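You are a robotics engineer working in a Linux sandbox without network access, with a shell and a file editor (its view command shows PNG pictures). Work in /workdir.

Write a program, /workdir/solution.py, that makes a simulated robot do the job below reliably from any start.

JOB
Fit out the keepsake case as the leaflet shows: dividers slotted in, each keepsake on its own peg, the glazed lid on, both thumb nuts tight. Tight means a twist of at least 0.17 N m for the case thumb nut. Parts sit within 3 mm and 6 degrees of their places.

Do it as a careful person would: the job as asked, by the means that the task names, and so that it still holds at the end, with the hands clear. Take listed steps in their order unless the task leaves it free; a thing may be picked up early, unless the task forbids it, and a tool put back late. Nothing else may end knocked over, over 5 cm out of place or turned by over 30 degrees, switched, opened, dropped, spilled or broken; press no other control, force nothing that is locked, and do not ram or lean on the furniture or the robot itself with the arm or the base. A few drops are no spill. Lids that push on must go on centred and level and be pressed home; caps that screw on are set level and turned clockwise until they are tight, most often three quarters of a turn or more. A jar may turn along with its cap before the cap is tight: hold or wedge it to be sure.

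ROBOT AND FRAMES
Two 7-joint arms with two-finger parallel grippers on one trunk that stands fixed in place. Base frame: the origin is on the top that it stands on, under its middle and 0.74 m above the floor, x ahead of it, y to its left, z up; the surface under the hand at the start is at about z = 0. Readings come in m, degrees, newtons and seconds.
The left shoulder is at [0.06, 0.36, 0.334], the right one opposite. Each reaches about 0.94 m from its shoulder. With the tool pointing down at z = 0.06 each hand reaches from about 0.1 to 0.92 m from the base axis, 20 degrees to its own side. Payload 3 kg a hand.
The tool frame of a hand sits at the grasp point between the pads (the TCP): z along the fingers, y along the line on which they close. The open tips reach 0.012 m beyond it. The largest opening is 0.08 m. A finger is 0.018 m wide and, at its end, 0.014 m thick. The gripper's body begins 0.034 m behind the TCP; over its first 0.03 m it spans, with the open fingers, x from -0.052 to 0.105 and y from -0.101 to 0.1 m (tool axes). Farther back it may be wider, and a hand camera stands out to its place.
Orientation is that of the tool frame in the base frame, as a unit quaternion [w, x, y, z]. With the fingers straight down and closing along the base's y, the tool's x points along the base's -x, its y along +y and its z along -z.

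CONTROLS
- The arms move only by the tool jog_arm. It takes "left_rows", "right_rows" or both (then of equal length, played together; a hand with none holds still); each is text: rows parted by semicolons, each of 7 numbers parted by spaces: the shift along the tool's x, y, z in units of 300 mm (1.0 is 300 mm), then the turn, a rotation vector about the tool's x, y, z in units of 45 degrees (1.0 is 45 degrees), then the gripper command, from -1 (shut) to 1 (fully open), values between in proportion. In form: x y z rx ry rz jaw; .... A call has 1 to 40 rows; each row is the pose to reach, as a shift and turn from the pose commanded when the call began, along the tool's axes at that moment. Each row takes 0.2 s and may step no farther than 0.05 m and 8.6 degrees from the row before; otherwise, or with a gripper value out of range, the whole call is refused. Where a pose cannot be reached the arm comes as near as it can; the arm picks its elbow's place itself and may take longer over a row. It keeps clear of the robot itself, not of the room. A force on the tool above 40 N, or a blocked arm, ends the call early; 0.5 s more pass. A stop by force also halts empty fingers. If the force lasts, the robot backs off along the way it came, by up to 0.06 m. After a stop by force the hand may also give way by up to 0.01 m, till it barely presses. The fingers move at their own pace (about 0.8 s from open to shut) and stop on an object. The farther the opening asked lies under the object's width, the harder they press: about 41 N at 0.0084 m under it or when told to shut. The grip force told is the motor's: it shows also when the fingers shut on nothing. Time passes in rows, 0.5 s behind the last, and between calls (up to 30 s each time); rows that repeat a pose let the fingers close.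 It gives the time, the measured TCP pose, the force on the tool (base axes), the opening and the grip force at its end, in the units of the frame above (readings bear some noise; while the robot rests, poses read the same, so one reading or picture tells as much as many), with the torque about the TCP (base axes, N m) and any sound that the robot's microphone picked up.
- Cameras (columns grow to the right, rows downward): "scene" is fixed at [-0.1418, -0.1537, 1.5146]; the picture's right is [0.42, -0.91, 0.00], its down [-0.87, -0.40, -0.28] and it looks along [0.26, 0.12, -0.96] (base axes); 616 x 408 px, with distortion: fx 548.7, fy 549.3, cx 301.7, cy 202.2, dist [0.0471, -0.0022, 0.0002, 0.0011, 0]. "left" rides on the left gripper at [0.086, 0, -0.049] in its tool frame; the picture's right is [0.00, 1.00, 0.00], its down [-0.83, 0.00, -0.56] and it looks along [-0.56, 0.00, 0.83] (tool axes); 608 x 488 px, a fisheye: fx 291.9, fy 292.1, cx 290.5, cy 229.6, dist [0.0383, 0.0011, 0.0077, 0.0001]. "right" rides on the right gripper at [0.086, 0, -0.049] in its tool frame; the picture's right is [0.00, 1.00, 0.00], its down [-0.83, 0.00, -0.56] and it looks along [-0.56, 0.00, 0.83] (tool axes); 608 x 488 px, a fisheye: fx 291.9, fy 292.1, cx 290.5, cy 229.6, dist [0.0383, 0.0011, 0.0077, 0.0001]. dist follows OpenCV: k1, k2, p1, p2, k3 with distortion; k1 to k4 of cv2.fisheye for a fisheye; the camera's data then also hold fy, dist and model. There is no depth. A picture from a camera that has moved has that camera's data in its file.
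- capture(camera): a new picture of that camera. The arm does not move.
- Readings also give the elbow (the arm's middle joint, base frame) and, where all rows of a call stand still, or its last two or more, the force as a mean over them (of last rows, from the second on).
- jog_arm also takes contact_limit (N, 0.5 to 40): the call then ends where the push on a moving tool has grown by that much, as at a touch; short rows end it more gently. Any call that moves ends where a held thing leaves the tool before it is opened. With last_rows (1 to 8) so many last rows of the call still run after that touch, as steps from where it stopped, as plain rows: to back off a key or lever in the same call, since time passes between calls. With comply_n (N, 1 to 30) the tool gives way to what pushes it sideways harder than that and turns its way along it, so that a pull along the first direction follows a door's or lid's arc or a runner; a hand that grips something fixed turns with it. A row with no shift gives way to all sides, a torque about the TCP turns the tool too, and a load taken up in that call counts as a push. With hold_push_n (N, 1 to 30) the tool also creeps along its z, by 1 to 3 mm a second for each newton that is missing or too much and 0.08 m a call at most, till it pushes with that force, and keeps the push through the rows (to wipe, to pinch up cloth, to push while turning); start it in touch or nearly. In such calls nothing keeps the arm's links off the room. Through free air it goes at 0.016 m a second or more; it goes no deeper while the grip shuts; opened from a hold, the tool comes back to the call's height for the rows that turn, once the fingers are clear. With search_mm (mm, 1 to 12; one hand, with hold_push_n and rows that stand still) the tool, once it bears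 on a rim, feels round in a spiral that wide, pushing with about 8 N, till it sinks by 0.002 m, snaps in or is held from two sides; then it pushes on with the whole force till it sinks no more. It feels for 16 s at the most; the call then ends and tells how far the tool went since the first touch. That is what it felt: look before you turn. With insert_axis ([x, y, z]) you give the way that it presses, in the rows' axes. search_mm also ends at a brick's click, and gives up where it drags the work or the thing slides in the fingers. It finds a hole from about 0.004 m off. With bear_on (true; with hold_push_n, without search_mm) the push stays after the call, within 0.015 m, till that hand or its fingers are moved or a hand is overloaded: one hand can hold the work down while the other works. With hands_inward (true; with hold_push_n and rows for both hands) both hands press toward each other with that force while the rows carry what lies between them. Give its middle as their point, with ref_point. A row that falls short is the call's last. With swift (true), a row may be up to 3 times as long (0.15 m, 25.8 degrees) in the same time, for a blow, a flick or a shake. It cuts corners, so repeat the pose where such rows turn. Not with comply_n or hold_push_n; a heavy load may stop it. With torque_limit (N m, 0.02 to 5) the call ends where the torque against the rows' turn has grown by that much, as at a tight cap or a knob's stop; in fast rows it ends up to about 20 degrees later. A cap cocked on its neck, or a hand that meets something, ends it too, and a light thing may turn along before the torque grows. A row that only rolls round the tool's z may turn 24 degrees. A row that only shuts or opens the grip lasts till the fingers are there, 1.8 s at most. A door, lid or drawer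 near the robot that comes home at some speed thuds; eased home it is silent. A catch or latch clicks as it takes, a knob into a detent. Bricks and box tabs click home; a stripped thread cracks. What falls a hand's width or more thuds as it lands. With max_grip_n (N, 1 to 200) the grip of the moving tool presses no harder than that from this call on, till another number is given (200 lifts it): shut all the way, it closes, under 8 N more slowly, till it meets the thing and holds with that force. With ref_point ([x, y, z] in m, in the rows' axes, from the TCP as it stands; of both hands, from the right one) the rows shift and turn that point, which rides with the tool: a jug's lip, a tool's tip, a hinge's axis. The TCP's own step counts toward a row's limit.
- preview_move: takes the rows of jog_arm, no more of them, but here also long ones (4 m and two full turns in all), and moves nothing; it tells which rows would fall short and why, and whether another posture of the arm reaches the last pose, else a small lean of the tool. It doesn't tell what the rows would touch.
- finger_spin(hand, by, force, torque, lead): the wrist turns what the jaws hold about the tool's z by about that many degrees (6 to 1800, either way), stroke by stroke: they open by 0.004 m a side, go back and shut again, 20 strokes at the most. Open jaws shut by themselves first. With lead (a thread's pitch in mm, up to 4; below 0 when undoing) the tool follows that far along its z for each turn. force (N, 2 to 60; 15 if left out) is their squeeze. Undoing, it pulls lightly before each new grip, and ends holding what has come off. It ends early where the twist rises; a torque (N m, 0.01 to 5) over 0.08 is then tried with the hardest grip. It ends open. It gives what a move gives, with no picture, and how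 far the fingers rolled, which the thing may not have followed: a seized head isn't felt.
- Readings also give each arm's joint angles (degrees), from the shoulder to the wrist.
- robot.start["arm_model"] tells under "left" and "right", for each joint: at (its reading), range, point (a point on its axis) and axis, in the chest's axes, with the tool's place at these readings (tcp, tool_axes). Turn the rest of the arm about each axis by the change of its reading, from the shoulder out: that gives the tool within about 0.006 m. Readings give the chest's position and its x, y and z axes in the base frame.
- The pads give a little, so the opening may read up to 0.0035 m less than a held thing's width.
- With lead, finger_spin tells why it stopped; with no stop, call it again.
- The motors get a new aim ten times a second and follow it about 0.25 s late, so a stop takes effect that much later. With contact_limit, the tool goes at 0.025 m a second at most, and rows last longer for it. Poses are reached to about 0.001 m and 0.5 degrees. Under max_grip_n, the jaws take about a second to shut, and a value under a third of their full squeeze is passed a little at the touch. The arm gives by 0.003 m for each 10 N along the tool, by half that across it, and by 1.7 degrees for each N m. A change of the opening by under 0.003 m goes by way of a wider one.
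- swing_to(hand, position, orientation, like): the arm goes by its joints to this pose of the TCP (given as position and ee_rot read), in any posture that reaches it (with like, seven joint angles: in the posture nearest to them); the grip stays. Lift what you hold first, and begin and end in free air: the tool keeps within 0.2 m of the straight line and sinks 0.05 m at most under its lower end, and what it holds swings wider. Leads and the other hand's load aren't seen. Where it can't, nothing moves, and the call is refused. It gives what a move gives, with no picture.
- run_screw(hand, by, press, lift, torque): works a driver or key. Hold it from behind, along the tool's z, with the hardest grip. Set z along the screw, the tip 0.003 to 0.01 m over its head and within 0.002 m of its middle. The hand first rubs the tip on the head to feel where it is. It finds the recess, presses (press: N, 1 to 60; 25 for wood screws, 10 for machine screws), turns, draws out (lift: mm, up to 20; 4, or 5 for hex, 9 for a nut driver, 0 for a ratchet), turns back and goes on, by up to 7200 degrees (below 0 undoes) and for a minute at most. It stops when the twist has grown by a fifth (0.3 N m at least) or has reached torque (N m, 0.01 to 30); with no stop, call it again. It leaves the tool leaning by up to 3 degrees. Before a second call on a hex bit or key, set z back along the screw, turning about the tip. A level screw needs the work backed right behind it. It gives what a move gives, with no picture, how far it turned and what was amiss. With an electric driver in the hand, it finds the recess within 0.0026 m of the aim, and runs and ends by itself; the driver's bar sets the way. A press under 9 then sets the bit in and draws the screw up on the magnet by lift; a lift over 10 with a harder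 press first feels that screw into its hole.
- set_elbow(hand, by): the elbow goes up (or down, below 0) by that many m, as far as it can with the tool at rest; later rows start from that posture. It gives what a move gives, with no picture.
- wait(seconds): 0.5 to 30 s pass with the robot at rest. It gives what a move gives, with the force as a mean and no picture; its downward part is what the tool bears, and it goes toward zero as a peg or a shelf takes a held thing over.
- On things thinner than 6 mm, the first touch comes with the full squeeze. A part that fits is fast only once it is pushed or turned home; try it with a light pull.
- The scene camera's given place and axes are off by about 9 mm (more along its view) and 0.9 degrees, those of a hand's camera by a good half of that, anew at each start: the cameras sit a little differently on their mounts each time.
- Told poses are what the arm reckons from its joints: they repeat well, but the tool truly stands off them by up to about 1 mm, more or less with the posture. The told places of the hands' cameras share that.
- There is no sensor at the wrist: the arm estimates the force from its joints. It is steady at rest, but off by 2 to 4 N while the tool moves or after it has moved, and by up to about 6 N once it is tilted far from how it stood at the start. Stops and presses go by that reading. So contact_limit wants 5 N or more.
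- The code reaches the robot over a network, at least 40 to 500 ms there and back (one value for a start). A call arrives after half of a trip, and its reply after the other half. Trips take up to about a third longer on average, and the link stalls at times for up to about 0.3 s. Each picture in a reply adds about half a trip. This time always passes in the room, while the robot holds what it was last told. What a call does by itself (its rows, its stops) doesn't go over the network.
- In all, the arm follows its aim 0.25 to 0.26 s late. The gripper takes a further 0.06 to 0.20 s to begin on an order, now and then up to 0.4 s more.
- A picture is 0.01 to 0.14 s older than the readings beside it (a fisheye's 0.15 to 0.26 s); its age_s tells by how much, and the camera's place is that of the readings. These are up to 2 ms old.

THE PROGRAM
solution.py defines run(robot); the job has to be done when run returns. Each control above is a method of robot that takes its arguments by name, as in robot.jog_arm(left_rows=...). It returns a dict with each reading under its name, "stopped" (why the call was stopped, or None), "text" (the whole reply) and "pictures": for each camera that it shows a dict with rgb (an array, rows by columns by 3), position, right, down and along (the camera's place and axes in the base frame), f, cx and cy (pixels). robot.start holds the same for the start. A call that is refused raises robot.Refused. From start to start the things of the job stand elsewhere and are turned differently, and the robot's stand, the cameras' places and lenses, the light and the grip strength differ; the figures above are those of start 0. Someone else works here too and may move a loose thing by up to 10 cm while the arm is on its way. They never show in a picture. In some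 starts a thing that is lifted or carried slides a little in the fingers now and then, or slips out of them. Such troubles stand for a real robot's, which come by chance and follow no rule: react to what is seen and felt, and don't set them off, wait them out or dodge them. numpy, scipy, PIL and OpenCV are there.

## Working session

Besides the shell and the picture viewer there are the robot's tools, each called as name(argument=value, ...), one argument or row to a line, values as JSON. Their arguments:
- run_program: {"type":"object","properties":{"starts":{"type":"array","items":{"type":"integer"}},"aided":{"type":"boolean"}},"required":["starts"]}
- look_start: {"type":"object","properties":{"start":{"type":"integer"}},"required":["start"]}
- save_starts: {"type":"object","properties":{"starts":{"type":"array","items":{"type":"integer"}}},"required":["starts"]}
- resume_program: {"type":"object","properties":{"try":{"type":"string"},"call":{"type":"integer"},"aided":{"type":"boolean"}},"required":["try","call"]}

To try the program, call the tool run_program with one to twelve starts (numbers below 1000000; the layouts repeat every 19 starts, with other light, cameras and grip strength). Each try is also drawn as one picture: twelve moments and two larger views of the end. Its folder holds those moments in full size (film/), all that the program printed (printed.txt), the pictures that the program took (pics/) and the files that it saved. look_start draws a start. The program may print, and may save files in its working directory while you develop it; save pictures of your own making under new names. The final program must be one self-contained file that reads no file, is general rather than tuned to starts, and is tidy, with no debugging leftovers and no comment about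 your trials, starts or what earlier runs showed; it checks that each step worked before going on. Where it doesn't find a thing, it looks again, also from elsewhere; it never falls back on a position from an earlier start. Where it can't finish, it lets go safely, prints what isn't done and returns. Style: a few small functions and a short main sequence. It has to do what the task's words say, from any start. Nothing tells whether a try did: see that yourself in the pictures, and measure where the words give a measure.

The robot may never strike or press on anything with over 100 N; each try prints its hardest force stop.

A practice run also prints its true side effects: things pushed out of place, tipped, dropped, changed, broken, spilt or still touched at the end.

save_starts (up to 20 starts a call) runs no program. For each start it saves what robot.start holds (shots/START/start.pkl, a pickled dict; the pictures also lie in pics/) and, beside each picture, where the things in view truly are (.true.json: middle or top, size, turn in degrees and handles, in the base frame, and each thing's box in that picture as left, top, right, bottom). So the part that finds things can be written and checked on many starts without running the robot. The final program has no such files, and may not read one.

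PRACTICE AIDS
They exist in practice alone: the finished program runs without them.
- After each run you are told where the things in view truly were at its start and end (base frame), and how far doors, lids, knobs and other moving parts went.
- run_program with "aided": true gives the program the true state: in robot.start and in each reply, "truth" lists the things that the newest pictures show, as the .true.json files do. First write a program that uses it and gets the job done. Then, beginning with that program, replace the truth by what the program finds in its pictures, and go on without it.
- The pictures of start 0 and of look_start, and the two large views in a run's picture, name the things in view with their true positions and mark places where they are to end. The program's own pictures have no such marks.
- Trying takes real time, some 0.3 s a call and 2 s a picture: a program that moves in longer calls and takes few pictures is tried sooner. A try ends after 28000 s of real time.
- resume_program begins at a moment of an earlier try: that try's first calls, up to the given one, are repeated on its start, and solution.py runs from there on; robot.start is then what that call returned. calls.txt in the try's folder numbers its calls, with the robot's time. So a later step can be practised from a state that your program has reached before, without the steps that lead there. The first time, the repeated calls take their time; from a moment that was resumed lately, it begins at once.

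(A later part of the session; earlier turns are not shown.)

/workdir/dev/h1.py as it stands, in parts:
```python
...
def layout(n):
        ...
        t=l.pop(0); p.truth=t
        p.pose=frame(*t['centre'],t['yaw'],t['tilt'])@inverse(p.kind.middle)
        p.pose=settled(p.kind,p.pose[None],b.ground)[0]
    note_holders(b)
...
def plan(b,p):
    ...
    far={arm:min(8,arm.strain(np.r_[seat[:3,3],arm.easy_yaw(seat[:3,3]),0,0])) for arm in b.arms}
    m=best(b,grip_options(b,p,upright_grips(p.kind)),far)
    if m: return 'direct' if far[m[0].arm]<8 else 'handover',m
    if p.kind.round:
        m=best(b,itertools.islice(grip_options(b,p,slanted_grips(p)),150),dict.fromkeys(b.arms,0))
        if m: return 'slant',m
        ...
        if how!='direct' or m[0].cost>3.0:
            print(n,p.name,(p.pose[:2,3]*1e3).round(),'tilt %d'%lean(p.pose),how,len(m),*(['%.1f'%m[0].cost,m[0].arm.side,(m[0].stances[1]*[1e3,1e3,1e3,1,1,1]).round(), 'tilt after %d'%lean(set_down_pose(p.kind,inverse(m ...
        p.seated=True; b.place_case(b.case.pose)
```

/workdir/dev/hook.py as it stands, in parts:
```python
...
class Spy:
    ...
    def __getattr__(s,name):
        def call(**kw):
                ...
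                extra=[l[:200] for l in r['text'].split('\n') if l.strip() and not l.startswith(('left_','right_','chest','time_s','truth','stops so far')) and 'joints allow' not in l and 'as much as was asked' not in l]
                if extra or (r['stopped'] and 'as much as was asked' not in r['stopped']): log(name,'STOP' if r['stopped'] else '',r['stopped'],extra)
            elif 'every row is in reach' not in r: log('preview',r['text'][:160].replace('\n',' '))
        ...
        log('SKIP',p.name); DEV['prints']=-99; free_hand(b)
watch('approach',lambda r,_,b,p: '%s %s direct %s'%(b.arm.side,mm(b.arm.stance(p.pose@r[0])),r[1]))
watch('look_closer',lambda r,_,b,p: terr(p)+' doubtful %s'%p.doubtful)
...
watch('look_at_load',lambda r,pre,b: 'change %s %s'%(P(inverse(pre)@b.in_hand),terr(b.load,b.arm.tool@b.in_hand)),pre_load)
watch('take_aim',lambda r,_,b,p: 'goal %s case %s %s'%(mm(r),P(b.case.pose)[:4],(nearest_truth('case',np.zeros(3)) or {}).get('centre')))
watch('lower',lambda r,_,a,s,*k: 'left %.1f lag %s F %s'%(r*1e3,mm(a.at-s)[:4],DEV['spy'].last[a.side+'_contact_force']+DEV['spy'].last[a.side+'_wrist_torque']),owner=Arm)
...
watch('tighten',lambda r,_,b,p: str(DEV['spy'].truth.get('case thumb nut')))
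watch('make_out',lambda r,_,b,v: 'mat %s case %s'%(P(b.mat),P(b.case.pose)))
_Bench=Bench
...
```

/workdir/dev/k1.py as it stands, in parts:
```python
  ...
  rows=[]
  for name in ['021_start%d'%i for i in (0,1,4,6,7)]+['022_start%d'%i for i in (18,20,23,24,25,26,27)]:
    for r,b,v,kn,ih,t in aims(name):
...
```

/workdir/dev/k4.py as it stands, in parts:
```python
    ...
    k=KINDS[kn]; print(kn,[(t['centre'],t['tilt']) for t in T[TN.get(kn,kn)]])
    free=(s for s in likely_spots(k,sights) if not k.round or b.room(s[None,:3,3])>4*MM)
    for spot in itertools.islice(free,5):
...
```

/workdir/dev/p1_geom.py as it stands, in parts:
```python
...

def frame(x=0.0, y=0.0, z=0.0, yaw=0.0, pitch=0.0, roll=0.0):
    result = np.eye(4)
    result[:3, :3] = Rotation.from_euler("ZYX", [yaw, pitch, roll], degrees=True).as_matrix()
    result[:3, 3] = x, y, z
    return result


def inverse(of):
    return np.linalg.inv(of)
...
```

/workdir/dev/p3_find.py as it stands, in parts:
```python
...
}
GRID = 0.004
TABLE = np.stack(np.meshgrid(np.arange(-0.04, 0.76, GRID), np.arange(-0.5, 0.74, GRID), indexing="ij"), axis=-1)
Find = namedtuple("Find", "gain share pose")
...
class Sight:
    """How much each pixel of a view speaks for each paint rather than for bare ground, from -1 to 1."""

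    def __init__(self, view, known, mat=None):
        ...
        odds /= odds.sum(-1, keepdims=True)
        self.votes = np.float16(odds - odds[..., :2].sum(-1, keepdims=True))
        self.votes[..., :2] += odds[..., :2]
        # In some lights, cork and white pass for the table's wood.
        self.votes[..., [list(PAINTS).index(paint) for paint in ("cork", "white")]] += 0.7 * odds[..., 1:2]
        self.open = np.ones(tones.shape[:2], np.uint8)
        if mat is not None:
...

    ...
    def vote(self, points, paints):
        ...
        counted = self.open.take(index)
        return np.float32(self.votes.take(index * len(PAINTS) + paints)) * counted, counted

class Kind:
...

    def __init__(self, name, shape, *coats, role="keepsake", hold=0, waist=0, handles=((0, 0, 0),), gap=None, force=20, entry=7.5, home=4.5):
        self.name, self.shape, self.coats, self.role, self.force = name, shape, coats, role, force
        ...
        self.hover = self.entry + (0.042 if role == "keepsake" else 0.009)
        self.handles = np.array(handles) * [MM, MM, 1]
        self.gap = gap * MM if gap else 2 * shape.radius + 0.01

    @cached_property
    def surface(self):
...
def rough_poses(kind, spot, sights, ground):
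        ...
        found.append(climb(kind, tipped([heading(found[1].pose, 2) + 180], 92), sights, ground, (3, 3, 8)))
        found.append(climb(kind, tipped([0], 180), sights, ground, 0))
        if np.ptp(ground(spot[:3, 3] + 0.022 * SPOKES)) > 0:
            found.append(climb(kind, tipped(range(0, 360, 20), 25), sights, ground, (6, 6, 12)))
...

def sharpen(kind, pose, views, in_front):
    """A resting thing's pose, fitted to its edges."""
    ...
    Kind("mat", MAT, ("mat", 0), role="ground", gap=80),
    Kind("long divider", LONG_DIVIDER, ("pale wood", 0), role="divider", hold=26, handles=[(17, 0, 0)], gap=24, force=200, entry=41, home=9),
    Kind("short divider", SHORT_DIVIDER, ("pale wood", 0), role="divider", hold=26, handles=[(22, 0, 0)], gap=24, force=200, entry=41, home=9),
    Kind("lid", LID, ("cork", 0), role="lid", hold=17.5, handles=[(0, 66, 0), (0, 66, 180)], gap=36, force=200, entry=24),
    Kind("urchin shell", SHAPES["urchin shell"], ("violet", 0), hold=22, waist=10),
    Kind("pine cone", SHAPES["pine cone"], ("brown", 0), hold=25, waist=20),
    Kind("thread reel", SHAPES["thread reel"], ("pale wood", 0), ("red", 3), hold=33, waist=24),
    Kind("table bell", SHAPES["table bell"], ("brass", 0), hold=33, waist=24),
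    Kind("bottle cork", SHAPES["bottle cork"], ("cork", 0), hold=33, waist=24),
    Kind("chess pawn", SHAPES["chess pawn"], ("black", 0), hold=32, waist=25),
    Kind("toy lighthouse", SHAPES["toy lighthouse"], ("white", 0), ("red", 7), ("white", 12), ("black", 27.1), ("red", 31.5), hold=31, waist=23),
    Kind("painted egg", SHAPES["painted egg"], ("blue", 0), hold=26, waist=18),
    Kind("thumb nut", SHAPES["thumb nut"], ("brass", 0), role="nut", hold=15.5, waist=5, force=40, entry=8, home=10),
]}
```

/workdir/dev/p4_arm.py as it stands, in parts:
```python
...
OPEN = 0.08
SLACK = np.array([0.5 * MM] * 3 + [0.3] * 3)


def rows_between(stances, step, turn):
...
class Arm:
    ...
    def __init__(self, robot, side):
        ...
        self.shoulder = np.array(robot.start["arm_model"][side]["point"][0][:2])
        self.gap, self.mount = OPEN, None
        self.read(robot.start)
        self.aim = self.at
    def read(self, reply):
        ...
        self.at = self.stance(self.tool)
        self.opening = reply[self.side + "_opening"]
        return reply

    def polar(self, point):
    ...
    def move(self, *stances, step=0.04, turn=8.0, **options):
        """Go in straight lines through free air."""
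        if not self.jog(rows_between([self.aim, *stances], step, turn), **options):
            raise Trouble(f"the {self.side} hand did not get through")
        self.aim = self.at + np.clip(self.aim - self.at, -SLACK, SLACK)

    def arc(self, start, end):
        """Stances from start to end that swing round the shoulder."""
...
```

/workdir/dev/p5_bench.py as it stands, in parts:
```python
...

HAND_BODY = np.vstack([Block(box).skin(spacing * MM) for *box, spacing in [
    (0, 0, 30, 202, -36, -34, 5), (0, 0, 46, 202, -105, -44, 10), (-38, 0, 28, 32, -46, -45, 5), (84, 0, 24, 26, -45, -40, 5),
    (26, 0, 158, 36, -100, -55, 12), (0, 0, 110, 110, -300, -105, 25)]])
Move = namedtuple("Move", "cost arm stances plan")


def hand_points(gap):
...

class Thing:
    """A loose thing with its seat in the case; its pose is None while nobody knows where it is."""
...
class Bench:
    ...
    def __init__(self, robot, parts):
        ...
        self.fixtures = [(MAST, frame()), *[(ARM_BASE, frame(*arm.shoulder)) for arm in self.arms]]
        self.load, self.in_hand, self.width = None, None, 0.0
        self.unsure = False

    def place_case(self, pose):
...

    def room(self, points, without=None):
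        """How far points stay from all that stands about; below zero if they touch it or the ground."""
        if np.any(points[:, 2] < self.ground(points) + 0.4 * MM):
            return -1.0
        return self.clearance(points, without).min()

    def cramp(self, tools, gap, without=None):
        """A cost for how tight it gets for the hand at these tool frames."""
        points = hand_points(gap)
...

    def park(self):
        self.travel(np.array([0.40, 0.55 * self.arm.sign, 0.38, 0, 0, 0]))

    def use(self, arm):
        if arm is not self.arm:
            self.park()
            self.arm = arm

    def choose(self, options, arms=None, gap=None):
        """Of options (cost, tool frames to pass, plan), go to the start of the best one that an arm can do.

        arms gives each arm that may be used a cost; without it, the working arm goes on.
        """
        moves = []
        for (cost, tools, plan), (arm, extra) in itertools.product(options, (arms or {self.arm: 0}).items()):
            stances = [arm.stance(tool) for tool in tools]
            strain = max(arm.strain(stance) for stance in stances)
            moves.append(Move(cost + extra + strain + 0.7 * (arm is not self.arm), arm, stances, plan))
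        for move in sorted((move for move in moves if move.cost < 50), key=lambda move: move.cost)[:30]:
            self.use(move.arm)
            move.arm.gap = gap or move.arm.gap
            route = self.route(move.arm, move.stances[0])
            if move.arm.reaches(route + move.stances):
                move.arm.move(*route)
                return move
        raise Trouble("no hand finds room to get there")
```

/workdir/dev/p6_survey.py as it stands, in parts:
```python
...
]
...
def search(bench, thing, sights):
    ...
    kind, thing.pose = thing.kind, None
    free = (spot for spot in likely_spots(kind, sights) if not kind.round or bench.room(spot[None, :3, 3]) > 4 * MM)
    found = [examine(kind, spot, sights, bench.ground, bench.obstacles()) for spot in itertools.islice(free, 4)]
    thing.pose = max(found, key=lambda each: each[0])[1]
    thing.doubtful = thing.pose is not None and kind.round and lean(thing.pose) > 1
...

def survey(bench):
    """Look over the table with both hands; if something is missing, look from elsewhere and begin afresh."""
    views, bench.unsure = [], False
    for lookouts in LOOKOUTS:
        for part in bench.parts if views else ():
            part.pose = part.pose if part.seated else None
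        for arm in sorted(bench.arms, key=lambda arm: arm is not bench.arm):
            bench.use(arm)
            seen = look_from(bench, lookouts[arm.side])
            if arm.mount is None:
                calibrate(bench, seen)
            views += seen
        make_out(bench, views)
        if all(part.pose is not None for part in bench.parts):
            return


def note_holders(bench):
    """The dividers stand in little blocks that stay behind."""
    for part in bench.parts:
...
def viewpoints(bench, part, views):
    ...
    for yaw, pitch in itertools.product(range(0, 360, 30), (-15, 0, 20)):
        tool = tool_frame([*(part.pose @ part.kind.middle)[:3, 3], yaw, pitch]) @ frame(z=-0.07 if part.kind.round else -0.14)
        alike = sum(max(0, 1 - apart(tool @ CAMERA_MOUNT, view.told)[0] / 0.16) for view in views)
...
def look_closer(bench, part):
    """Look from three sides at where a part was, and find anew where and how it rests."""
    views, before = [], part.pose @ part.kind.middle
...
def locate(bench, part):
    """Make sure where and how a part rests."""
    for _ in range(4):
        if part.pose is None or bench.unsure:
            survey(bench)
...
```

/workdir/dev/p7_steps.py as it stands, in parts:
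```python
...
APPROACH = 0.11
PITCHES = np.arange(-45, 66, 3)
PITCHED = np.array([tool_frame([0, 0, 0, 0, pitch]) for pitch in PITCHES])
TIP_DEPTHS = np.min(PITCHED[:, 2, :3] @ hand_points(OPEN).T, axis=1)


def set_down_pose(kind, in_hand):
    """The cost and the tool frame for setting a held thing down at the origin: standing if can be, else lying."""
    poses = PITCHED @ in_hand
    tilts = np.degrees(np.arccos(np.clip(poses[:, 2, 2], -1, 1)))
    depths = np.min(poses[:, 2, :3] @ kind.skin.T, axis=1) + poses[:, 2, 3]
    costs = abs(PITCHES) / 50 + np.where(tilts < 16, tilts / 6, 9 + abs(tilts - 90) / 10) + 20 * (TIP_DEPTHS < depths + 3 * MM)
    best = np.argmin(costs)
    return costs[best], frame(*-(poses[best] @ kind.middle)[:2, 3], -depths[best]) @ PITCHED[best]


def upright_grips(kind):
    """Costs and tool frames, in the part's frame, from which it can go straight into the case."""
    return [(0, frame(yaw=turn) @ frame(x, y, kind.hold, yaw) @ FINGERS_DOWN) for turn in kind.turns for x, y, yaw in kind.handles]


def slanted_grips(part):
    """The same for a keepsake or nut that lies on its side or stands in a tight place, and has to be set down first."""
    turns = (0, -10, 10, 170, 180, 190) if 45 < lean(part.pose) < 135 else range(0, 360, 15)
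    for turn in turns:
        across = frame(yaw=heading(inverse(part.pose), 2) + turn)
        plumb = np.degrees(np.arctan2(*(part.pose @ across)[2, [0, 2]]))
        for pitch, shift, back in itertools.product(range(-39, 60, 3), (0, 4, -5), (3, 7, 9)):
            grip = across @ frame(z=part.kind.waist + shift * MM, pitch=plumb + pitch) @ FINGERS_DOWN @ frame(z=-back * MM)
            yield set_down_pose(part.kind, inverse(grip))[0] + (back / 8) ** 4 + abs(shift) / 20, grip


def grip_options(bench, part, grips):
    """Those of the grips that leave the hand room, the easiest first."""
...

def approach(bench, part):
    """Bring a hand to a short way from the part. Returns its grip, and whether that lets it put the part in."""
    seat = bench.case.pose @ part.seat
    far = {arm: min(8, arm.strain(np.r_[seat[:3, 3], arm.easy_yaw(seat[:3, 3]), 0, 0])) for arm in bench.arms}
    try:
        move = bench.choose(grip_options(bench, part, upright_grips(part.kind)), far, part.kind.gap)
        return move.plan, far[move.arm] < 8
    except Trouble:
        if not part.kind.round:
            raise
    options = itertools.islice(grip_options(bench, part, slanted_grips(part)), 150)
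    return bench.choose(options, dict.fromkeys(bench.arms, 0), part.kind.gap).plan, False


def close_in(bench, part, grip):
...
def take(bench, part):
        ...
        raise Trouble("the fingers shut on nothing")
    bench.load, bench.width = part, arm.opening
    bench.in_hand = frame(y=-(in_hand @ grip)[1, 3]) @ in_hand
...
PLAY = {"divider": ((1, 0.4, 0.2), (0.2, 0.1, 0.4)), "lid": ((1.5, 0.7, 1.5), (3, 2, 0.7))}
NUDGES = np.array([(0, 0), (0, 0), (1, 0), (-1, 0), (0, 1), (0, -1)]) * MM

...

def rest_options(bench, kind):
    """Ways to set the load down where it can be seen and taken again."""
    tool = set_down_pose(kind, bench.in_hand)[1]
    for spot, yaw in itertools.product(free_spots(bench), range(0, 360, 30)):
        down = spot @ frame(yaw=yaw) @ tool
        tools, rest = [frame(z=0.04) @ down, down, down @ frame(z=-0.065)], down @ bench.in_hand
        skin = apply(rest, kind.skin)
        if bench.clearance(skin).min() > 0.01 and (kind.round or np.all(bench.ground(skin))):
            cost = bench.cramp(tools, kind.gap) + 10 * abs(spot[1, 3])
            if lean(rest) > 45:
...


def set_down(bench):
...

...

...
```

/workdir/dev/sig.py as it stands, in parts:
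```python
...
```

View /tmp/a.png

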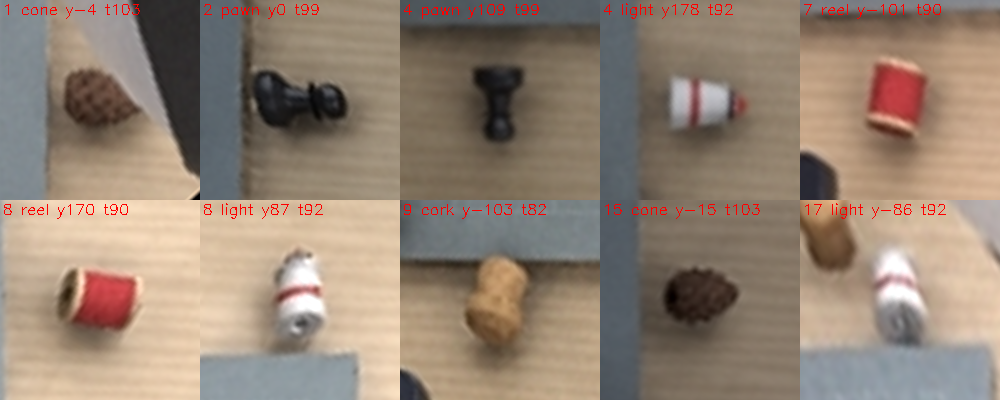

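```bash
cd /workdir/dev; mkdir -p bak/024; cp p*.py hook.py bak/024/; python - <<'E'
from ed import *
f='p1_geom.py'
fn(f,'frame','''
def frame(x=0.0, y=0.0, z=0.0, yaw=0.0, pitch=0.0, roll=0.0):
    angles = np.radians([yaw, pitch, roll])
    (cy, cp, cr), (sy, sp, sr) = np.cos(angles).tolist(), np.sin(angles).tolist()
    return np.array([[cy * cp, cy * sp * sr - sy * cr, cy * sp * cr + sy * sr, x],
                     [sy * cp, sy * sp * sr + cy * cr, sy * sp * cr - cy * sr, y],
                     [-sp, cp * sr, cp * cr, z], [0, 0, 0, 1]])
''')
f='p3_find.py'
sub(f,'GRID = 0.004\n','BARE = len(PAINTS)\nGRID = 0.004\n')
sub(f,'''    """How much each pixel of a view speaks for each paint rather than for bare ground, from -1 to 1."""''','''    """How much each pixel of a view speaks for each paint rather than for bare ground (-1 to 1), and for BARE ground."""''')
sub(f,'''        self.votes = np.float16(odds - odds[..., :2].sum(-1, keepdims=True))
''','''        bare = odds[..., :2].sum(-1, keepdims=True)
        self.votes = np.float16(np.dstack([odds - bare, bare]))
''')
sub(f,'''        # In some lights, cork and white pass for the table's wood.
        self.votes[..., [list(PAINTS).index(paint) for paint in ("cork", "white")]] += 0.7 * odds[..., 1:2]
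''','''        # In poor light, cork passes for the table's wood, and white for either ground.
        self.votes[..., list(PAINTS).index("cork")] += 0.7 * odds[..., 1]
        self.votes[..., list(PAINTS).index("white")] += 0.7 * bare[..., 0]
''')
sub(f,'index * len(PAINTS) + paints','index * (BARE + 1) + paints')
sub(f,'''def sharpen(''','''def on_table(spot, sights):
    """Whether it is mostly bare table or mat that shows round a spot."""
    ring = np.r_[spot[:2, 3], MAT_Z] + 0.035 * SPOKES
    votes, counted = np.hstack([sight.vote(ring[sight.view.sees(ring)], BARE) for sight in sights]).sum(1)
    return votes > 0.5 * counted


def sharpen(''')
sub(f,'''        found.append(climb(kind, tipped([0], 180), sights, ground, 0))
''','''        if kind.role == "keepsake":
            found.append(climb(kind, tipped([0], 180), sights, ground, 0))
''')
sub(f,'''        self.gap = gap * MM if gap else 2 * shape.radius + 0.01
''','''        self.gap = gap * MM if gap else 2 * shape.radius + 0.01
        self.steady = min(25, 0.6 * np.degrees(np.arctan2(shape.radii[0], 0.43 * shape.height))) if self.round else 16
''')
sub(f,'handles=[(22, 0, 0)], gap=24','handles=[(x, 0, 0) for x in (22, -22, -34)], gap=24')
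sub(f,'hold=25, waist=20','hold=25, waist=19')
sub(f,'("red", 3), hold=33, waist=24','("red", 3), hold=33, waist=25')
sub(f,'("brass", 0), hold=33, waist=24','("brass", 0), hold=33, waist=15')
sub(f,'("cork", 0), hold=33, waist=24','("cork", 0), hold=33, waist=25')
sub(f,'hold=32, waist=25','hold=32, waist=30.5')
sub(f,'hold=31, waist=23','hold=31, waist=26')
sub(f,'hold=26, waist=18','hold=26, waist=17')
sub(f,'hold=15.5, waist=5','hold=15.5, waist=7.5')

f='p4_arm.py'
sub(f,'''SLACK = np.array([0.5 * MM] * 3 + [0.3] * 3)
''','''SLACK = np.array([0.5 * MM] * 3 + [0.3] * 3)
TUCKED = [55, -10, -85, 125, 0, 60, -30]
''')
sub(f,'''        self.gap, self.mount = OPEN, None
''','''        self.rest = np.array([0.45, 0.62 * self.sign, 0.38, 0, 0, 0])
        self.gap, self.mount = OPEN, None
''')
sub(f,'''        self.opening = reply[self.side + "_opening"]
''','''        self.opening = reply[self.side + "_opening"]
        self.twisted = abs(reply[self.side + "_joint angles"][2]) > 80
''')
sub(f,'''        if not self.jog(rows_between([self.aim, *stances], step, turn), **options):
            raise''','''        through = self.jog(rows_between([self.aim, *stances], step, turn), **options)
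        if not through and np.any(np.abs(self.at - stances[-1]) > 6 * SLACK):
            raise''')
sub(f,'''    def arc(self''','''    def tuck(self):
        """Swing to the resting place, in a posture that turns the shoulder out of the other hand's way."""
        self.read(self.robot.swing_to(hand=self.side, position=self.rest[:3].tolist(), orientation=[0, 0, 1, 0], like=TUCKED))
        self.aim = self.at

    def arc(self''')

f='p5_bench.py'
s=open(f).read(); a=s.index('HAND_BODY ='); b=s.index('Move =')
s=s[:a]+'''HAND_BODY = np.vstack([Block(box).skin(spacing * MM) for *box, spacing in [
    (0, 0, 30, 202, -36, -34, 5), (0, 0, 44, 202, -105, -44, 10), (-38, 0, 28, 32, -46, -45, 5),
    (84, 0, 22, 26, -51, -50, 5), (26.5, 0, 157, 30, -100, -64, 12)]] + [Turned(*[(50, z) for z in range(-300, -100, 24)]).skin()])
# The arms keep the hands out of these zones round their bases and round the mast.
BASE_ZONE, MAST_ZONE = Turned((104, 0), (104, 900)), Turned((66, 0), (66, 35), (53, 36), (53, 900))
'''+s[b:]; open(f,'w').write(s)
sub(f,'''        self.load, self.in_hand, self.width = None, None, 0.0
        self.unsure = False
''','''        self.zones = [(MAST_ZONE, [-0.02, 0, 0]), *[(BASE_ZONE, [*arm.shoulder, 0]) for arm in self.arms]]
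        self.load, self.in_hand, self.width, self.taken_at = None, None, 0.0, None
        self.unsure, self.surveys = False, 0
''')
fn(f,'room','''
    def room(self, points, without=None):
        """How far points stay from all that stands about; below zero if they touch it or the ground."""
        if np.any(points[:, 2] < self.ground(points) + 0.4 * MM):
            return -1.0
        outside = min(zone.distance(points - middle).min() for zone, middle in self.zones)
        return outside if outside < 0 else min(4 * outside, self.clearance(points, without).min())
''','    ')
fn(f,'travel','','    ')
fn(f,'park','''
    def park(self):
        """Take the working arm out of the way, which also untwists it."""
        arm = self.arm
        if np.allclose(arm.at[:3], arm.rest[:3], atol=0.005):
            return
        if not arm.jog(rows_between([arm.aim, *self.route(arm, arm.rest)], 0.04, 8)):
            arm.move(raised(arm.aim, max(0, 0.3 - arm.aim[2])))
        arm.tuck()
''','    ')
fn(f,'choose','''
    def choose(self, options, arms=None, gap=None):
        """Of options (cost, tool frames to pass, plan), go to the start of the best one that an arm can do.

        arms gives each arm that may be used a cost; without it, the working arm goes on.
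        """
        moves = []
        for (cost, tools, plan), (arm, extra) in itertools.product(options, (arms or {self.arm: 0}).items()):
            stances = [arm.stance(tool) for tool in tools]
            strain = max(arm.strain(stance) for stance in stances)
            moves.append(Move(cost + extra + strain + 0.7 * (arm is not self.arm), arm, stances, plan))
        moves = sorted((move for move in moves if move.cost < 50), key=lambda move: move.cost)
        for afresh in (self.arm.twisted, True) if moves else ():
            if afresh:
                self.park()
            for move in itertools.islice(distinct(moves), 15):
                self.use(move.arm)
                move.arm.gap = gap or move.arm.gap
                route = self.route(move.arm, move.stances[0])
                if move.arm.reaches(route + move.stances):
                    move.arm.move(*route)
                    return move
        raise Trouble("no hand finds room to get there")
''','    ')
sub(f,'''class Thing:''','''def distinct(moves):
    """The moves, without those that end much like an earlier one."""
    while moves:
        best = moves[0]
        yield best
        moves = [move for move in moves if move.arm is not best.arm or np.any(np.abs(move.stances[-1] - best.stances[-1]) > 20 * SLACK)]


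class Thing:''')

f='p6_survey.py'
sub(f,'''    free = (spot for spot in likely_spots(kind, sights) if not kind.round or bench.room(spot[None, :3, 3]) > 4 * MM)
''','''    free = (spot for spot in likely_spots(kind, sights)
            if not kind.round or bench.room(spot[None, :3, 3]) > 4 * MM and on_table(spot, sights))
''')
fn(f,'survey','''
def survey(bench):
    """Look over the table with both hands; if something is missing, look from elsewhere and begin afresh."""
    views, bench.unsure = [], False
    for _ in LOOKOUTS:
        lookouts = LOOKOUTS[bench.surveys % len(LOOKOUTS)]
        bench.surveys += 1
        if views:
            forget(bench)
        for arm in sorted(bench.arms, key=lambda arm: arm is not bench.arm):
            bench.use(arm)
            seen = look_from(bench, lookouts[arm.side])
            if arm.mount is None:
                calibrate(bench, seen)
            views += seen
        make_out(bench, views)
        if all(part.pose is not None for part in bench.parts):
            return
''')
sub(f,'def survey(bench):','''def forget(bench):
    for part in bench.parts:
        part.pose = part.pose if part.seated else None


def survey(bench):''')
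sub(f,"@ frame(z=-0.07 if part.kind.round else -0.14)","@ frame(z=-0.07)")
sub(f,'"""Look from three sides at where a part was, and find anew where and how it rests."""','"""Look from three sides at where a small part was, and find anew where and how it rests."""')
sub(f,'''    for _ in range(4):
        if part.pose is None or bench.unsure:''','''    if part.doubtful and not part.kind.round:
        part.pose = None
    for _ in range(4):
        if part.pose is None or bench.unsure:''')

f='p7_steps.py'
sub(f,'PITCHES = np.arange(-45, 66, 3)','PITCHES = np.arange(-48, 64, 3)')
sub(f,'TIP_DEPTHS = np.min(PITCHED[:, 2, :3] @ hand_points(OPEN).T, axis=1)','HAND_DEPTHS = np.min(PITCHED[:, 2, :3] @ hand_points(OPEN).T, axis=1)\nPAD_SPOTS = np.array([(0, 3), (3, 5), (4, 8), (2, 9.5)]) * MM')
fn(f,'set_down_pose','''
def set_down_pose(kind, in_hand):
    """The cost and the tool frame for setting a held thing down at the origin: standing if can be, else lying."""
    poses = PITCHED @ in_hand
    tilts = np.degrees(np.arccos(np.clip(poses[:, 2, 2], -1, 1)))
    depths = np.min(poses[:, 2, :3] @ kind.skin.T, axis=1) + poses[:, 2, 3]
    drops = np.maximum(0, depths - HAND_DEPTHS + 1.5 * MM)
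    costs = np.where(tilts < kind.steady, 4 * tilts / kind.steady, 10 + abs(tilts - 90) / 10) + abs(PITCHES) / 50 + (drops / MM) ** 2 / 2
    best = np.argmin(costs)
    return costs[best], frame(*-(poses[best] @ kind.middle)[:2, 3], drops[best] - depths[best]) @ PITCHED[best]
''')
fn(f,'upright_grips','''
def upright_grips(kind):
    """Costs and tool frames, in the part's frame, from which it can go straight into the case."""
    return [(rank * (kind.role == "divider"), frame(yaw=turn) @ frame(x, y, kind.hold, yaw) @ FINGERS_DOWN)
            for turn in kind.turns for rank, (x, y, yaw) in enumerate(kind.handles)]
''')
fn(f,'slanted_grips','''
def slanted_grips(part):
    """The same for a keepsake or nut that lies on its side or stands in a tight place, and has to be set down first."""
    waist, into_part = apply(part.pose, part.kind.waist * UP), inverse(part.pose)
    ways = [(0, yaw, 0) for yaw in range(0, 360, 15)]
    if 45 < lean(part.pose) < 135:
        ways = [((askew / 15) ** 2, heading(part.pose, 2) + end + askew, roll)
                for end in (0, 180) for askew in range(-40, 41, 10) for roll in (0, -10, 10)]
    for (cost, yaw, roll), pitch, (low, ahead) in itertools.product(ways, range(-39, 60, 3), PAD_SPOTS):
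        grip = into_part @ tool_frame([*waist, yaw, pitch, roll]) @ frame(np.sign(pitch) * low, 0, -ahead)
        yield cost + set_down_pose(part.kind, inverse(grip))[0] + (ahead / (8 * MM)) ** 4, grip
''')
fn(f,'grip_options','''
def grip_options(bench, part, grips, gap):
    """Those of the grips that leave the hand room, the easiest first."""
    ranked = []
    for cost, grip in grips:
        stances = [arm.stance(part.pose @ grip) for arm in bench.arms]
        pitch, roll = stances[0][4:]
        cost += abs(pitch) / 50 + abs(roll) / 6
        if -40 < pitch < 60 and abs(roll) < 16:
            ranked.append((cost + min(map(Arm.strain, bench.arms, stances)), cost, grip))
    for _, cost, grip in sorted((each for each in ranked if each[0] < 40), key=lambda each: each[0]):
        tools = [part.pose @ grip @ frame(z=-back) for back in (APPROACH, 0.06, 0.04, 0.02, 0)]
        if bench.cramp(tools[-1:], gap, part) < np.inf:
            yield cost + bench.cramp(tools, gap, part) + 2 * bench.hidden(part, tools[-1]), tools[::4], grip
''')
fn(f,'approach','''
def approach(bench, part):
    """Bring a hand to a short way from the part. Returns its grip, and whether that lets it put the part in."""
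    seat, gap = bench.case.pose @ part.seat, part.kind.gap
    far = {arm: min(8, arm.strain(np.r_[seat[:3, 3], arm.easy_yaw(seat[:3, 3]), 0, 0])) for arm in bench.arms}
    try:
        move = bench.choose(grip_options(bench, part, upright_grips(part.kind), gap), far, gap)
        return move.plan, far[move.arm] < 8
    except Trouble:
        if not part.kind.round:
            raise
    options = itertools.islice(grip_options(bench, part, slanted_grips(part), gap + 0.006), 250)
    return bench.choose(options, dict.fromkeys(bench.arms, 0), gap + 0.006).plan, False
''')
sub(f,"bench.load, bench.width = part, arm.opening","bench.load, bench.width, bench.taken_at = part, arm.opening, arm.tool")
fn(f,'rest_options','''
def rest_options(bench, kind):
    """Ways to set the load down where it can be seen and taken again; the lid goes back where it was."""
    if kind.role == "lid":
        yield 0, [frame(z=0.04) @ bench.taken_at, bench.taken_at], None
        return
    tool = set_down_pose(kind, bench.in_hand)[1]
    for spot, yaw in itertools.product(free_spots(bench), range(0, 360, 30)):
        down = spot @ frame(yaw=yaw) @ tool
        tools, rest = [frame(z=0.04) @ down, down, down @ frame(z=-0.065)], down @ bench.in_hand
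        skin = apply(rest, kind.skin)
        if bench.clearance(skin).min() > 0.01 and (kind.round or np.all(bench.ground(skin))):
            cost = bench.cramp(tools, kind.gap) + 10 * abs(spot[1, 3])
            if lean(rest) > 45:
                next_tool = tool_frame([*(rest @ kind.middle)[:2, 3], spot[2, 3] + 0.02, heading(rest, 2) + 180, -30, 0])
                cost += min(20, bench.cramp([next_tool], kind.gap) + min(arm.strain(arm.stance(next_tool)) for arm in bench.arms))
            yield cost, tools, None
''')
sub(f,'''    part.pose, part.doubtful = tool_frame(stance) @ bench.in_hand, True
''','''    pose, part.doubtful = tool_frame(stance) @ bench.in_hand, part.kind.round
    part.pose = pose if part.kind.round else level(pose, MAT_Z)
''')
sub(f,'frame(yaw=-heading(FINGERS_DOWN @ bench.in_hand))','frame(yaw=heading(FINGERS_DOWN @ bench.in_hand))')
sub(f,'(2.5, 2.5, 0.7), (0.15, 0.15, 0.7), (12, 4, 1)','(2.5, 2.5, 0.3), (0.07, 0.07, 0.7), (12, 4, 1)')
sub(f,"NUDGES = np.array([(0, 0), (0, 0), (1, 0), (-1, 0), (0, 1), (0, -1)]) * MM","NUDGES = np.array([(0, 0), (0, 0), (1, 0), (-1, 0), (0, 1), (0, -1)]) * 1.7 * MM")
sub(f,"    nudge = NUDGES[part.misses % len(NUDGES)] * (1.7 if part.kind.round else 0.9)\n","    nudge = NUDGES[part.misses % len(NUDGES)]\n")
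fn(f,'goes_in','''
def wiggle(entry):
    """Rows that circle outward and inward again while they sink a little way past entry."""
    share = np.linspace(0, 1, 40)
    radius, angle = 3 * MM * (1 - np.abs(2 * share - 1)), 10 * np.pi * share
    return entry + np.c_[radius * np.cos(angle), radius * np.sin(angle), -(1.5 + 4.5 * share) * MM, np.zeros((40, 3))]


def goes_in(arm, kind, goal):
    """Lower the load from just over its seat, and tell whether it got there."""
    near = arm.jog(rows_between([arm.aim, raised(goal, kind.entry + 4 * MM)], 0.01, 8), contact_limit=10)
    if kind.round:
        return near and arm.lower(goal, MM, 7) < kind.home
    return near and arm.jog(wiggle(raised(goal, kind.entry)), contact_limit=25) and arm.lower(goal, 1.4 * MM, 15) < kind.home
''')
sub(f,'''        if reply["fingers rolled"] < by - 1 and nut[2, 3] < seat[2, 3] + 2 * MM:''','''        if "torque asked for" in str(reply["stopped"]) and nut[2, 3] < seat[2, 3] + 2 * MM:''')
sub(f,'''    for _ in range(10):
        try:
            if bench.load:
                set_down(bench)
''','''    for attempt in range(12):
        try:
            if bench.load:
                set_down(bench)
            if attempt in (5, 9):
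                forget(bench)
''')
E
python - <<'E'
import re
s=open('/workdir/dev/h1.py').read()
s=s.replace("        p.pose=frame(*t['centre'],t['yaw'],t['tilt'])@inverse(p.kind.middle)\n","""        loc=apply(inverse(b.mat),t['centre']); out=np.abs(loc[:2])-MAT.halves[0,:2]
        yaw=t['yaw'] if t['tilt']<5 else (0 if loc[0]>0 else 180) if out[0]>out[1] else (90 if loc[1]>0 else -90)
        p.pose=frame(*t['centre'],yaw,t['tilt'])@inverse(p.kind.middle)
""")
s=s.replace("upright_grips(p.kind)),far","upright_grips(p.kind),p.kind.gap),far").replace("slanted_grips(p)),150)","slanted_grips(p),p.kind.gap+.006),250)")
s=s.replace("'%.1fs'%","'zone %.1f'%(1e3*min(z.distance(apply(tool_frame(m[0].stances[1]),hand_points(.036))-c).min() for z,c in b.zones)) if m else '','%.1fs'%")
open('/workdir/dev/h1.py','w').write(s)
E
export OMP_NUM_THREADS=1 OPENBLAS_NUM_THREADS=1; (python h1.py 0 1 2 3 4 5 6 7 8 > /tmp/a.log 2>&1 & python h1.py 9 10 11 12 13 14 15 16 17 18 > /tmp/b.log 2>&1; wait); cat /tmp/a.log /tmp/b.log | sed 's/\.\([] ]\)/\1/g; s/  */ /g'
```

```text
1 short divider [242 295] tilt 0 direct 1 5.2 right [242 261 35 90 -0 0] zone 7.8 0.0s
1 pine cone [ 256 -145] tilt 103 slant 232 9.9 right [ 257 -165 21 90 -36 10] tilt after 11 zone 53.4 3.7s
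1 chess pawn [58 69] tilt 0 slant 351 0.9 right [ 59 69 33 195 -12 0] tilt after 0 zone 7.5 4.7s
missing 2 thumb nut
2 chess pawn [ 439 -248] tilt 99 slant 287 3.0 right [ 439 -280 18 90 -36 0] tilt after 0 zone 174.0 5.8s
3 chess pawn [ 175 -278] tilt 0 slant 336 1.0 left [ 176 -277 33 -150 -21 0] tilt after 0 zone 5.3 6.7s
4 thread reel [ 609 -151] tilt 0 slant 191 2.1 right [ 608 -152 27 45 -39 0] tilt after 0 zone 274.9 18.2s
4 chess pawn [145 -12] tilt 99 slant 457 10.5 left [ 115 -12 14 -180 -0 0] tilt after 90 zone 29.6 7.1s
4 toy lighthouse [ 290 -249] tilt 92 slant 205 6.6 right [ 290 -275 17 100 -36 -0] tilt after 10 zone 36.3 5.0s
4 lid [288 401] tilt 0 direct 4 4.0 right [303 337 27 193 -0 0] zone 85.6 0.0s
5 urchin shell [ 92 -218] tilt 0 slant 175 1.2 left [ 91 -219 16 -135 -21 0] tilt after 0 zone 4.8 6.8s
5 thumb nut [163 95] tilt 24 slant 316 1.8 right [156 95 20 180 -3 -0] tilt after 0 zone 77.1 9.1s
6 short divider [242 295] tilt 0 direct 1 5.1 right [242 261 35 90 -0 0] zone 7.8 0.0s
6 chess pawn [580 -30] tilt 0 slant 281 1.7 right [580 -32 33 90 -30 0] tilt after 0 zone 387.5 21.8s
6 painted egg [ 74 -38] tilt 0 slant 360 1.7 left [ 76 -38 20 -180 -33 0] tilt after 0 zone 15.9 8.7s
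6 thumb nut [111 243] tilt 0 slant 26 2.6 right [111 242 16 105 -33 0] tilt after 0 zone 4.2 4.3s
7 short divider [242 295] tilt 0 direct 1 5.2 right [242 261 35 90 -0 0] zone 7.8 0.1s
7 thread reel [143 -27] tilt 90 slant 476 10.1 left [ 118 -27 16 -180 -0 0] tilt after 90 zone 33.7 9.2s
7 painted egg [152 250] tilt 0 slant 146 2.1 right [151 251 23 150 -21 0] tilt after 0 zone 2.6 6.7s
7 thumb nut [ 90 213] tilt 0 slant 153 1.9 right [ 90 215 16 105 -15 0] tilt after 0 zone 5.4 5.9s
8 thread reel [ 272 -314] tilt 90 slant 235 5.2 right [ 272 -341 22 90 -39 -0] tilt after 0 zone 7.0 7.2s
8 toy lighthouse [ 534 -254] tilt 92 slant 357 7.8 right [ 560 -254 14 180 -9 0] tilt after 20 zone 360.9 10.4s
9 short divider [242 295] tilt 0 direct 1 5.2 right [242 261 35 90 -0 0] zone 7.8 0.0s
9 bottle cork [165 -33] tilt 82 slant 394 6.8 right [140 -33 18 10 -3 -0] tilt after 18 zone 8.9 4.6s
10 short divider [242 295] tilt 0 direct 1 5.2 right [242 261 35 90 -0 0] zone 7.8 0.0s
10 thumb nut [158 212] tilt 0 slant 64 1.7 right [155 213 16 165 -3 0] tilt after 0 zone 7.0 2.9s
11 short divider [242 295] tilt 0 direct 1 5.2 right [242 261 35 90 -0 0] zone 7.8 0.0s
13 pine cone [59 61] tilt 0 slant 358 1.4 right [ 60 61 22 195 -12 0] tilt after 0 zone 2.9 9.5s
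13 thumb nut [103 249] tilt 0 slant 2 4.2 right [104 245 16 105 -36 0] tilt after 0 zone 2.7 3.9s
14 short divider [242 295] tilt 0 direct 1 4.4 right [242 261 35 90 -0 0] zone 7.8 0.0s
15 pine cone [ 204 -299] tilt 103 slant 136 17.5 left [ 207 -315 22 -110 -30 -10] tilt after 91 zone 4.0 9.8s
15 thread reel [ 132 -249] tilt 0 slant 232 1.3 left [ 133 -248 37 -120 -30 0] tilt after 0 zone 7.1 7.1s
missing 16 thumb nut
missing 17 thumb nut
17 short divider [242 295] tilt 0 direct 1 5.2 right [242 261 35 90 -0 0] zone 7.8 0.0s
17 toy lighthouse [531 -88] tilt 92 slant 468 11.7 right [555 -90 20 190 -9 -10] tilt after 20 zone 409.6 12.7s
```

```bash
cd /workdir/dev; python - <<'E'
from ed import *
f='p3_find.py'
sub(f,'handles=((0, 0, 0),)','handles=((0, 0, 0, 0),)')
sub(f,'np.array(handles) * [MM, MM, 1]','np.array(handles) * [MM, MM, 1, 1]')
sub(f,'handles=[(17, 0, 0)]','handles=[(17, 0, 0, 0), (-17, 0, 0, 0)]')
sub(f,'handles=[(x, 0, 0) for x in (22, -22, -34)]','handles=[(22, 0, 0, 0), (-22, 0, 0, 0), (-34, 0, 0, 0), (-30, 0, 0, -15)]')
sub(f,'handles=[(0, 66, 0), (0, 66, 180)]','handles=[(0, 66, 0, 0), (0, 66, 180, 0)]')
f='p7_steps.py'
sub(f,'frame(x, y, kind.hold, yaw) @ FINGERS_DOWN)\n            for turn in kind.turns for rank, (x, y, yaw) in','frame(x, y, kind.hold, *angles) @ FINGERS_DOWN)\n            for turn in kind.turns for rank, (x, y, *angles) in')
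f='hook.py'
sub(f,"watch('make_out'","def J(arm): return [round(x) for x in DEV['spy'].last[arm.side+'_joint angles']]\nwatch('tuck',lambda r,pre,a: None if abs(J(a)[0]-40)<15 and abs(pre[2])<70 else '%s %s -> %s'%(a.side,pre,J(a)),lambda a: J(a),owner=Arm)\nwatch('make_out'")
sub(f,"log(name,'STOP' if r['stopped'] else '',r['stopped'],extra)","log(name,'STOP' if r['stopped'] else '',r['stopped'],extra,[round(x) for x in r[kw['hand']+'_joint angles']] if 'hand' in kw else '')")
sub(f,"'goal %s case %s %s'%(mm(r),P(b.case.pose)[:4],","'goal %s case %s %s'%(mm(r),P(b.case.pose)[:4],")
E
export OMP_NUM_THREADS=1 OPENBLAS_NUM_THREADS=1; (python k3.py 022_start18 022_start22 022_start24 022_start27 > /tmp/a.log 2>&1 & python k3.py 022_start25 022_start26 022_start28 021_start7 > /tmp/b.log 2>&1; wait); cat /tmp/a.log /tmp/b.log
```

```text
022_start18 cpu 51 ['thread reel d2 tilt 19/0', 'toy lighthouse d691 tilt 86/0']
022_start22 cpu 47 ['thread reel d1 tilt 17/0']
022_start24 cpu 54 ['thumb nut d1 tilt 0/24']
022_start27 cpu 56 ['thread reel d2 tilt 102/90']
022_start25 cpu 53 []
022_start26 cpu 49 ['thread reel d5 tilt 95/90']
022_start28 cpu 47 []
021_start7 cpu 53 ['thread reel d5 tilt 101/90']
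```

```bash
cd /workdir/dev; export OMP_NUM_THREADS=1 OPENBLAS_NUM_THREADS=1; sed -i 's/b.room(s\[None,:3,3\])>4\*MM)/b.room(s[None,:3,3])>4*MM and on_table(s,sights))/' k4.py; python k4.py 022_start18 'toy lighthouse' 'thread reel' & python k4.py 022_start24 'thumb nut' > /tmp/b.log; wait; cat /tmp/b.log; python k4.py 022_start22 'thread reel'
```

```text
toy lighthouse [([0.254, -0.384, 0.019], 0)]
   [ 256. -380.] [g0.041 s0.22 > g0.036 s0.19 sup0.85/595 ighthouse d1 tilt 0/0] [g0.012 s0.06 > g0.001 s0.00 sup0.69/658 ighthouse d3 tilt 88/0] [g0.015 s0.07 > g0.005 s0.02 sup0.69/537 ighthouse d7 tilt 98/0] [g0.014 s0.07 > g-0.004 s-0.02 sup0.76/514 ighthouse d1 tilt 176/0]
   [560. 236.] [g0.056 s0.32 > g0.055 s0.32 sup0.54/365  case lid d225 tilt 0/0] [g0.112 s0.55 > g0.110 s0.56 sup0.64/373  case lid d230 tilt 88/0] [g0.073 s0.37 > g0.063 s0.31 sup0.66/507  case lid d223 tilt 98/0] [g0.094 s0.51 > g0.102 s0.59 sup0.69/333  case lid d229 tilt 168/0]
   [628. 628.] [g0.042 s0.28 > g0.044 s0.29 sup0.58/173  case lid d426 tilt 0/0] [g0.083 s0.57 > g0.079 s0.55 sup0.69/128  case lid d437 tilt 81/0] [g0.056 s0.40 > g0.054 s0.38 sup0.70/171  case lid d430 tilt 111/0] [g0.078 s0.51 > g0.076 s0.50 sup0.38/173  case lid d446 tilt 178/0]
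   [ 68. 620.] [g0.046 s0.29 > g0.050 s0.32 sup0.61/195  case lid d436 tilt 0/0] [g0.080 s0.53 > g0.079 s0.53 sup0.52/143  case lid d440 tilt 86/0] [g0.051 s0.38 > g0.052 s0.39 sup0.62/225  case lid d431 tilt 105/0] [g0.066 s0.42 > g0.066 s0.41 sup0.65/222  case lid d424 tilt 177/0]
   [716. 296.] [g0.009 s0.05 > g0.007 s0.04 sup0.14/330  case lid d399 tilt 0/0] [g0.032 s0.17 > g0.031 s0.16 sup0.34/309  case lid d405 tilt 93/0] [g0.018 s0.10 > g0.017 s0.10 sup0.36/360  case lid d386 tilt 104/0] [g0.036 s0.20 > g0.018 s0.10 sup0.41/272  case lid d374 tilt 177/0]
thread reel [([0.503, -0.171, 0.025], 0)]
   [ 500. -168.] [g0.140 s0.63 > g0.132 s0.60 sup0.67/605 read reel d1 tilt 0/0] [g0.135 s0.58 > g0.119 s0.51 sup0.64/708 read reel d2 tilt 106/0] [g0.095 s0.43 > g0.087 s0.38 sup0.65/704 read reel d7 tilt 80/0] [g0.075 s0.39 > g0.068 s0.36 sup0.75/570 read reel d1 tilt 178/0] [g0.134 s0.68 > g0.128 s0.64 sup0.75/489 read reel d2 tilt 20/0]
   [ 256. -380.] [g0.016 s0.08 > g0.013 s0.06 sup0.59/471 ighthouse d9 tilt 113/0]
   [ 220. -156.]
   [ 104. -172.]
   [ 100. -108.]
thumb nut [([0.161, 0.095, 0.01], 24), ([0.113, 0.144, 0.005], 0)]
   [116. 144.] [g0.164 s0.62 > g0.161 s0.60 sup0.93/431 thumb nut d0 tilt 0/0] [g0.117 s0.58 > g0.110 s0.59 sup0.77/454 thumb nut d3 tilt 96/0] [g0.104 s0.58 > g0.106 s0.58 sup0.76/447 thumb nut d3 tilt 83/0]
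   [164.  92.] [g0.149 s0.55 > g0.132 s0.48 sup0.71/538 thumb nut d1 tilt 0/24] [g0.127 s0.61 > g0.134 s0.63 sup0.71/565 thumb nut d1 tilt 102/24] [g0.110 s0.57 > g0.114 s0.59 sup0.67/593 thumb nut d1 tilt 80/24] [g0.146 s0.54 > g0.129 s0.48 sup0.82/511 thumb nut d1 tilt 12/24]
   [ 80. 736.]
   [648. 736.]
   [ 44. 736.] [g0.000 s0.00 > g0.000 s0.00 sup0.00/0  case lid d391 tilt 0/0] [g0.000 s0.00 > g0.000 s0.00 sup0.00/0  case lid d391 tilt 92/0] [g0.000 s0.00 > g0.000 s0.00 sup0.00/0  case lid d391 tilt 92/0]
thread reel [([0.349, -0.228, 0.025], 0)]
   [ 348. -228.] [g0.109 s0.51 > g0.098 s0.45 sup0.56/564 read reel d3 tilt 0/0] [g0.124 s0.52 > g0.103 s0.44 sup0.55/698 read reel d2 tilt 101/0] [g0.090 s0.40 > g0.086 s0.37 sup0.55/719 read reel d5 tilt 83/0] [g0.058 s0.28 > g0.050 s0.26 sup0.63/498 read reel d1 tilt 171/0] [g0.119 s0.59 > g0.105 s0.51 sup0.69/463 read reel d1 tilt 17/0]
   [236. -60.] [g0.012 s0.06 > g-0.025 s-0.12 sup0.55/592 ighthouse d7 tilt 0/0] [g0.002 s0.01 > g-0.007 s-0.03 sup0.51/820 ighthouse d5 tilt 91/0]
   [ 276. -264.]
   [124.  32.]
   [ 164. -104.]
```

```bash
cd /workdir/dev; export OMP_NUM_THREADS=1 OPENBLAS_NUM_THREADS=1; cat > k6.py <<'E'
from k2 import *
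want=sys.argv[1:]; ims={k:[] for k in want}
for name in ['022_start%d'%i for i in (18,20,22,23,24,26,27,28)]+['021_start%d'%i for i in (0,4,7)]:
    r=recal(Run(name)); got={k:[] for k in want}
    for n,c in r.shots.items():
        for t in c['truth'] or []:
            if t['name'] in want and t['tilt']<2 and t['centre'][2]<.03:
                d=np.array(t['centre'])-c['position']
                if np.linalg.norm(d)<.17: got[t['name']].append((d[2]/np.linalg.norm(d),n,t))
    for kn in want:
        for _,n,t in sorted(got[kn],key=lambda x:-x[0])[:1]:
            v=r.view(n); k=KINDS[kn]; pose=frame(*t['centre'])@inverse(k.middle); f=fit(k.shape,pose,[v],(2,2,.3),.01)
            if not v.sees(apply(pose,k.skin)).all(): continue
            rings=Assembly(*[(Block((0,0,.01,.01,0,.01)),frame())])
            im=overlay(v,[(k.shape,f.pose)],0.06,300,'%s %.2f'%(name[9:],f.support),1.3)
            # unrolled colour by height on the side that faces the camera
            e=unit((v.camera[:3,3]-f.pose[:3,3])*[1,1,0]); hs=np.arange(39.9,0,-.133)*MM; an=np.linspace(-1,1,60)
            dirs=np.array([frame(yaw=np.degrees(a))[:3,:3]@e for a in an])
            pts=f.pose[:3,3]+k.shape.radius_at(hs)[:,None,None]*dirs[None]+hs[:,None,None]*UP
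            strip=np.ascontiguousarray(np.uint8(sample(v.image,v.project(pts)))[...,::-1])
            for h in range(0,40,5): cv2.putText(strip,str(h),(0,int(300-h/.133)),0,.35,(0,255,0),1)
            ims[kn].append(np.hstack([im[:300,:300],strip[:im.shape[0]]]) if im.shape[0]==300 else np.hstack([cv2.resize(im,(300,300)),strip]))
grid([i for k in want for i in (ims[k]+[np.zeros((300,360,3),np.uint8)]*5)[:5]],5)
E
python k6.py 'toy lighthouse' 'thread reel'
```

```text
(no output)
```

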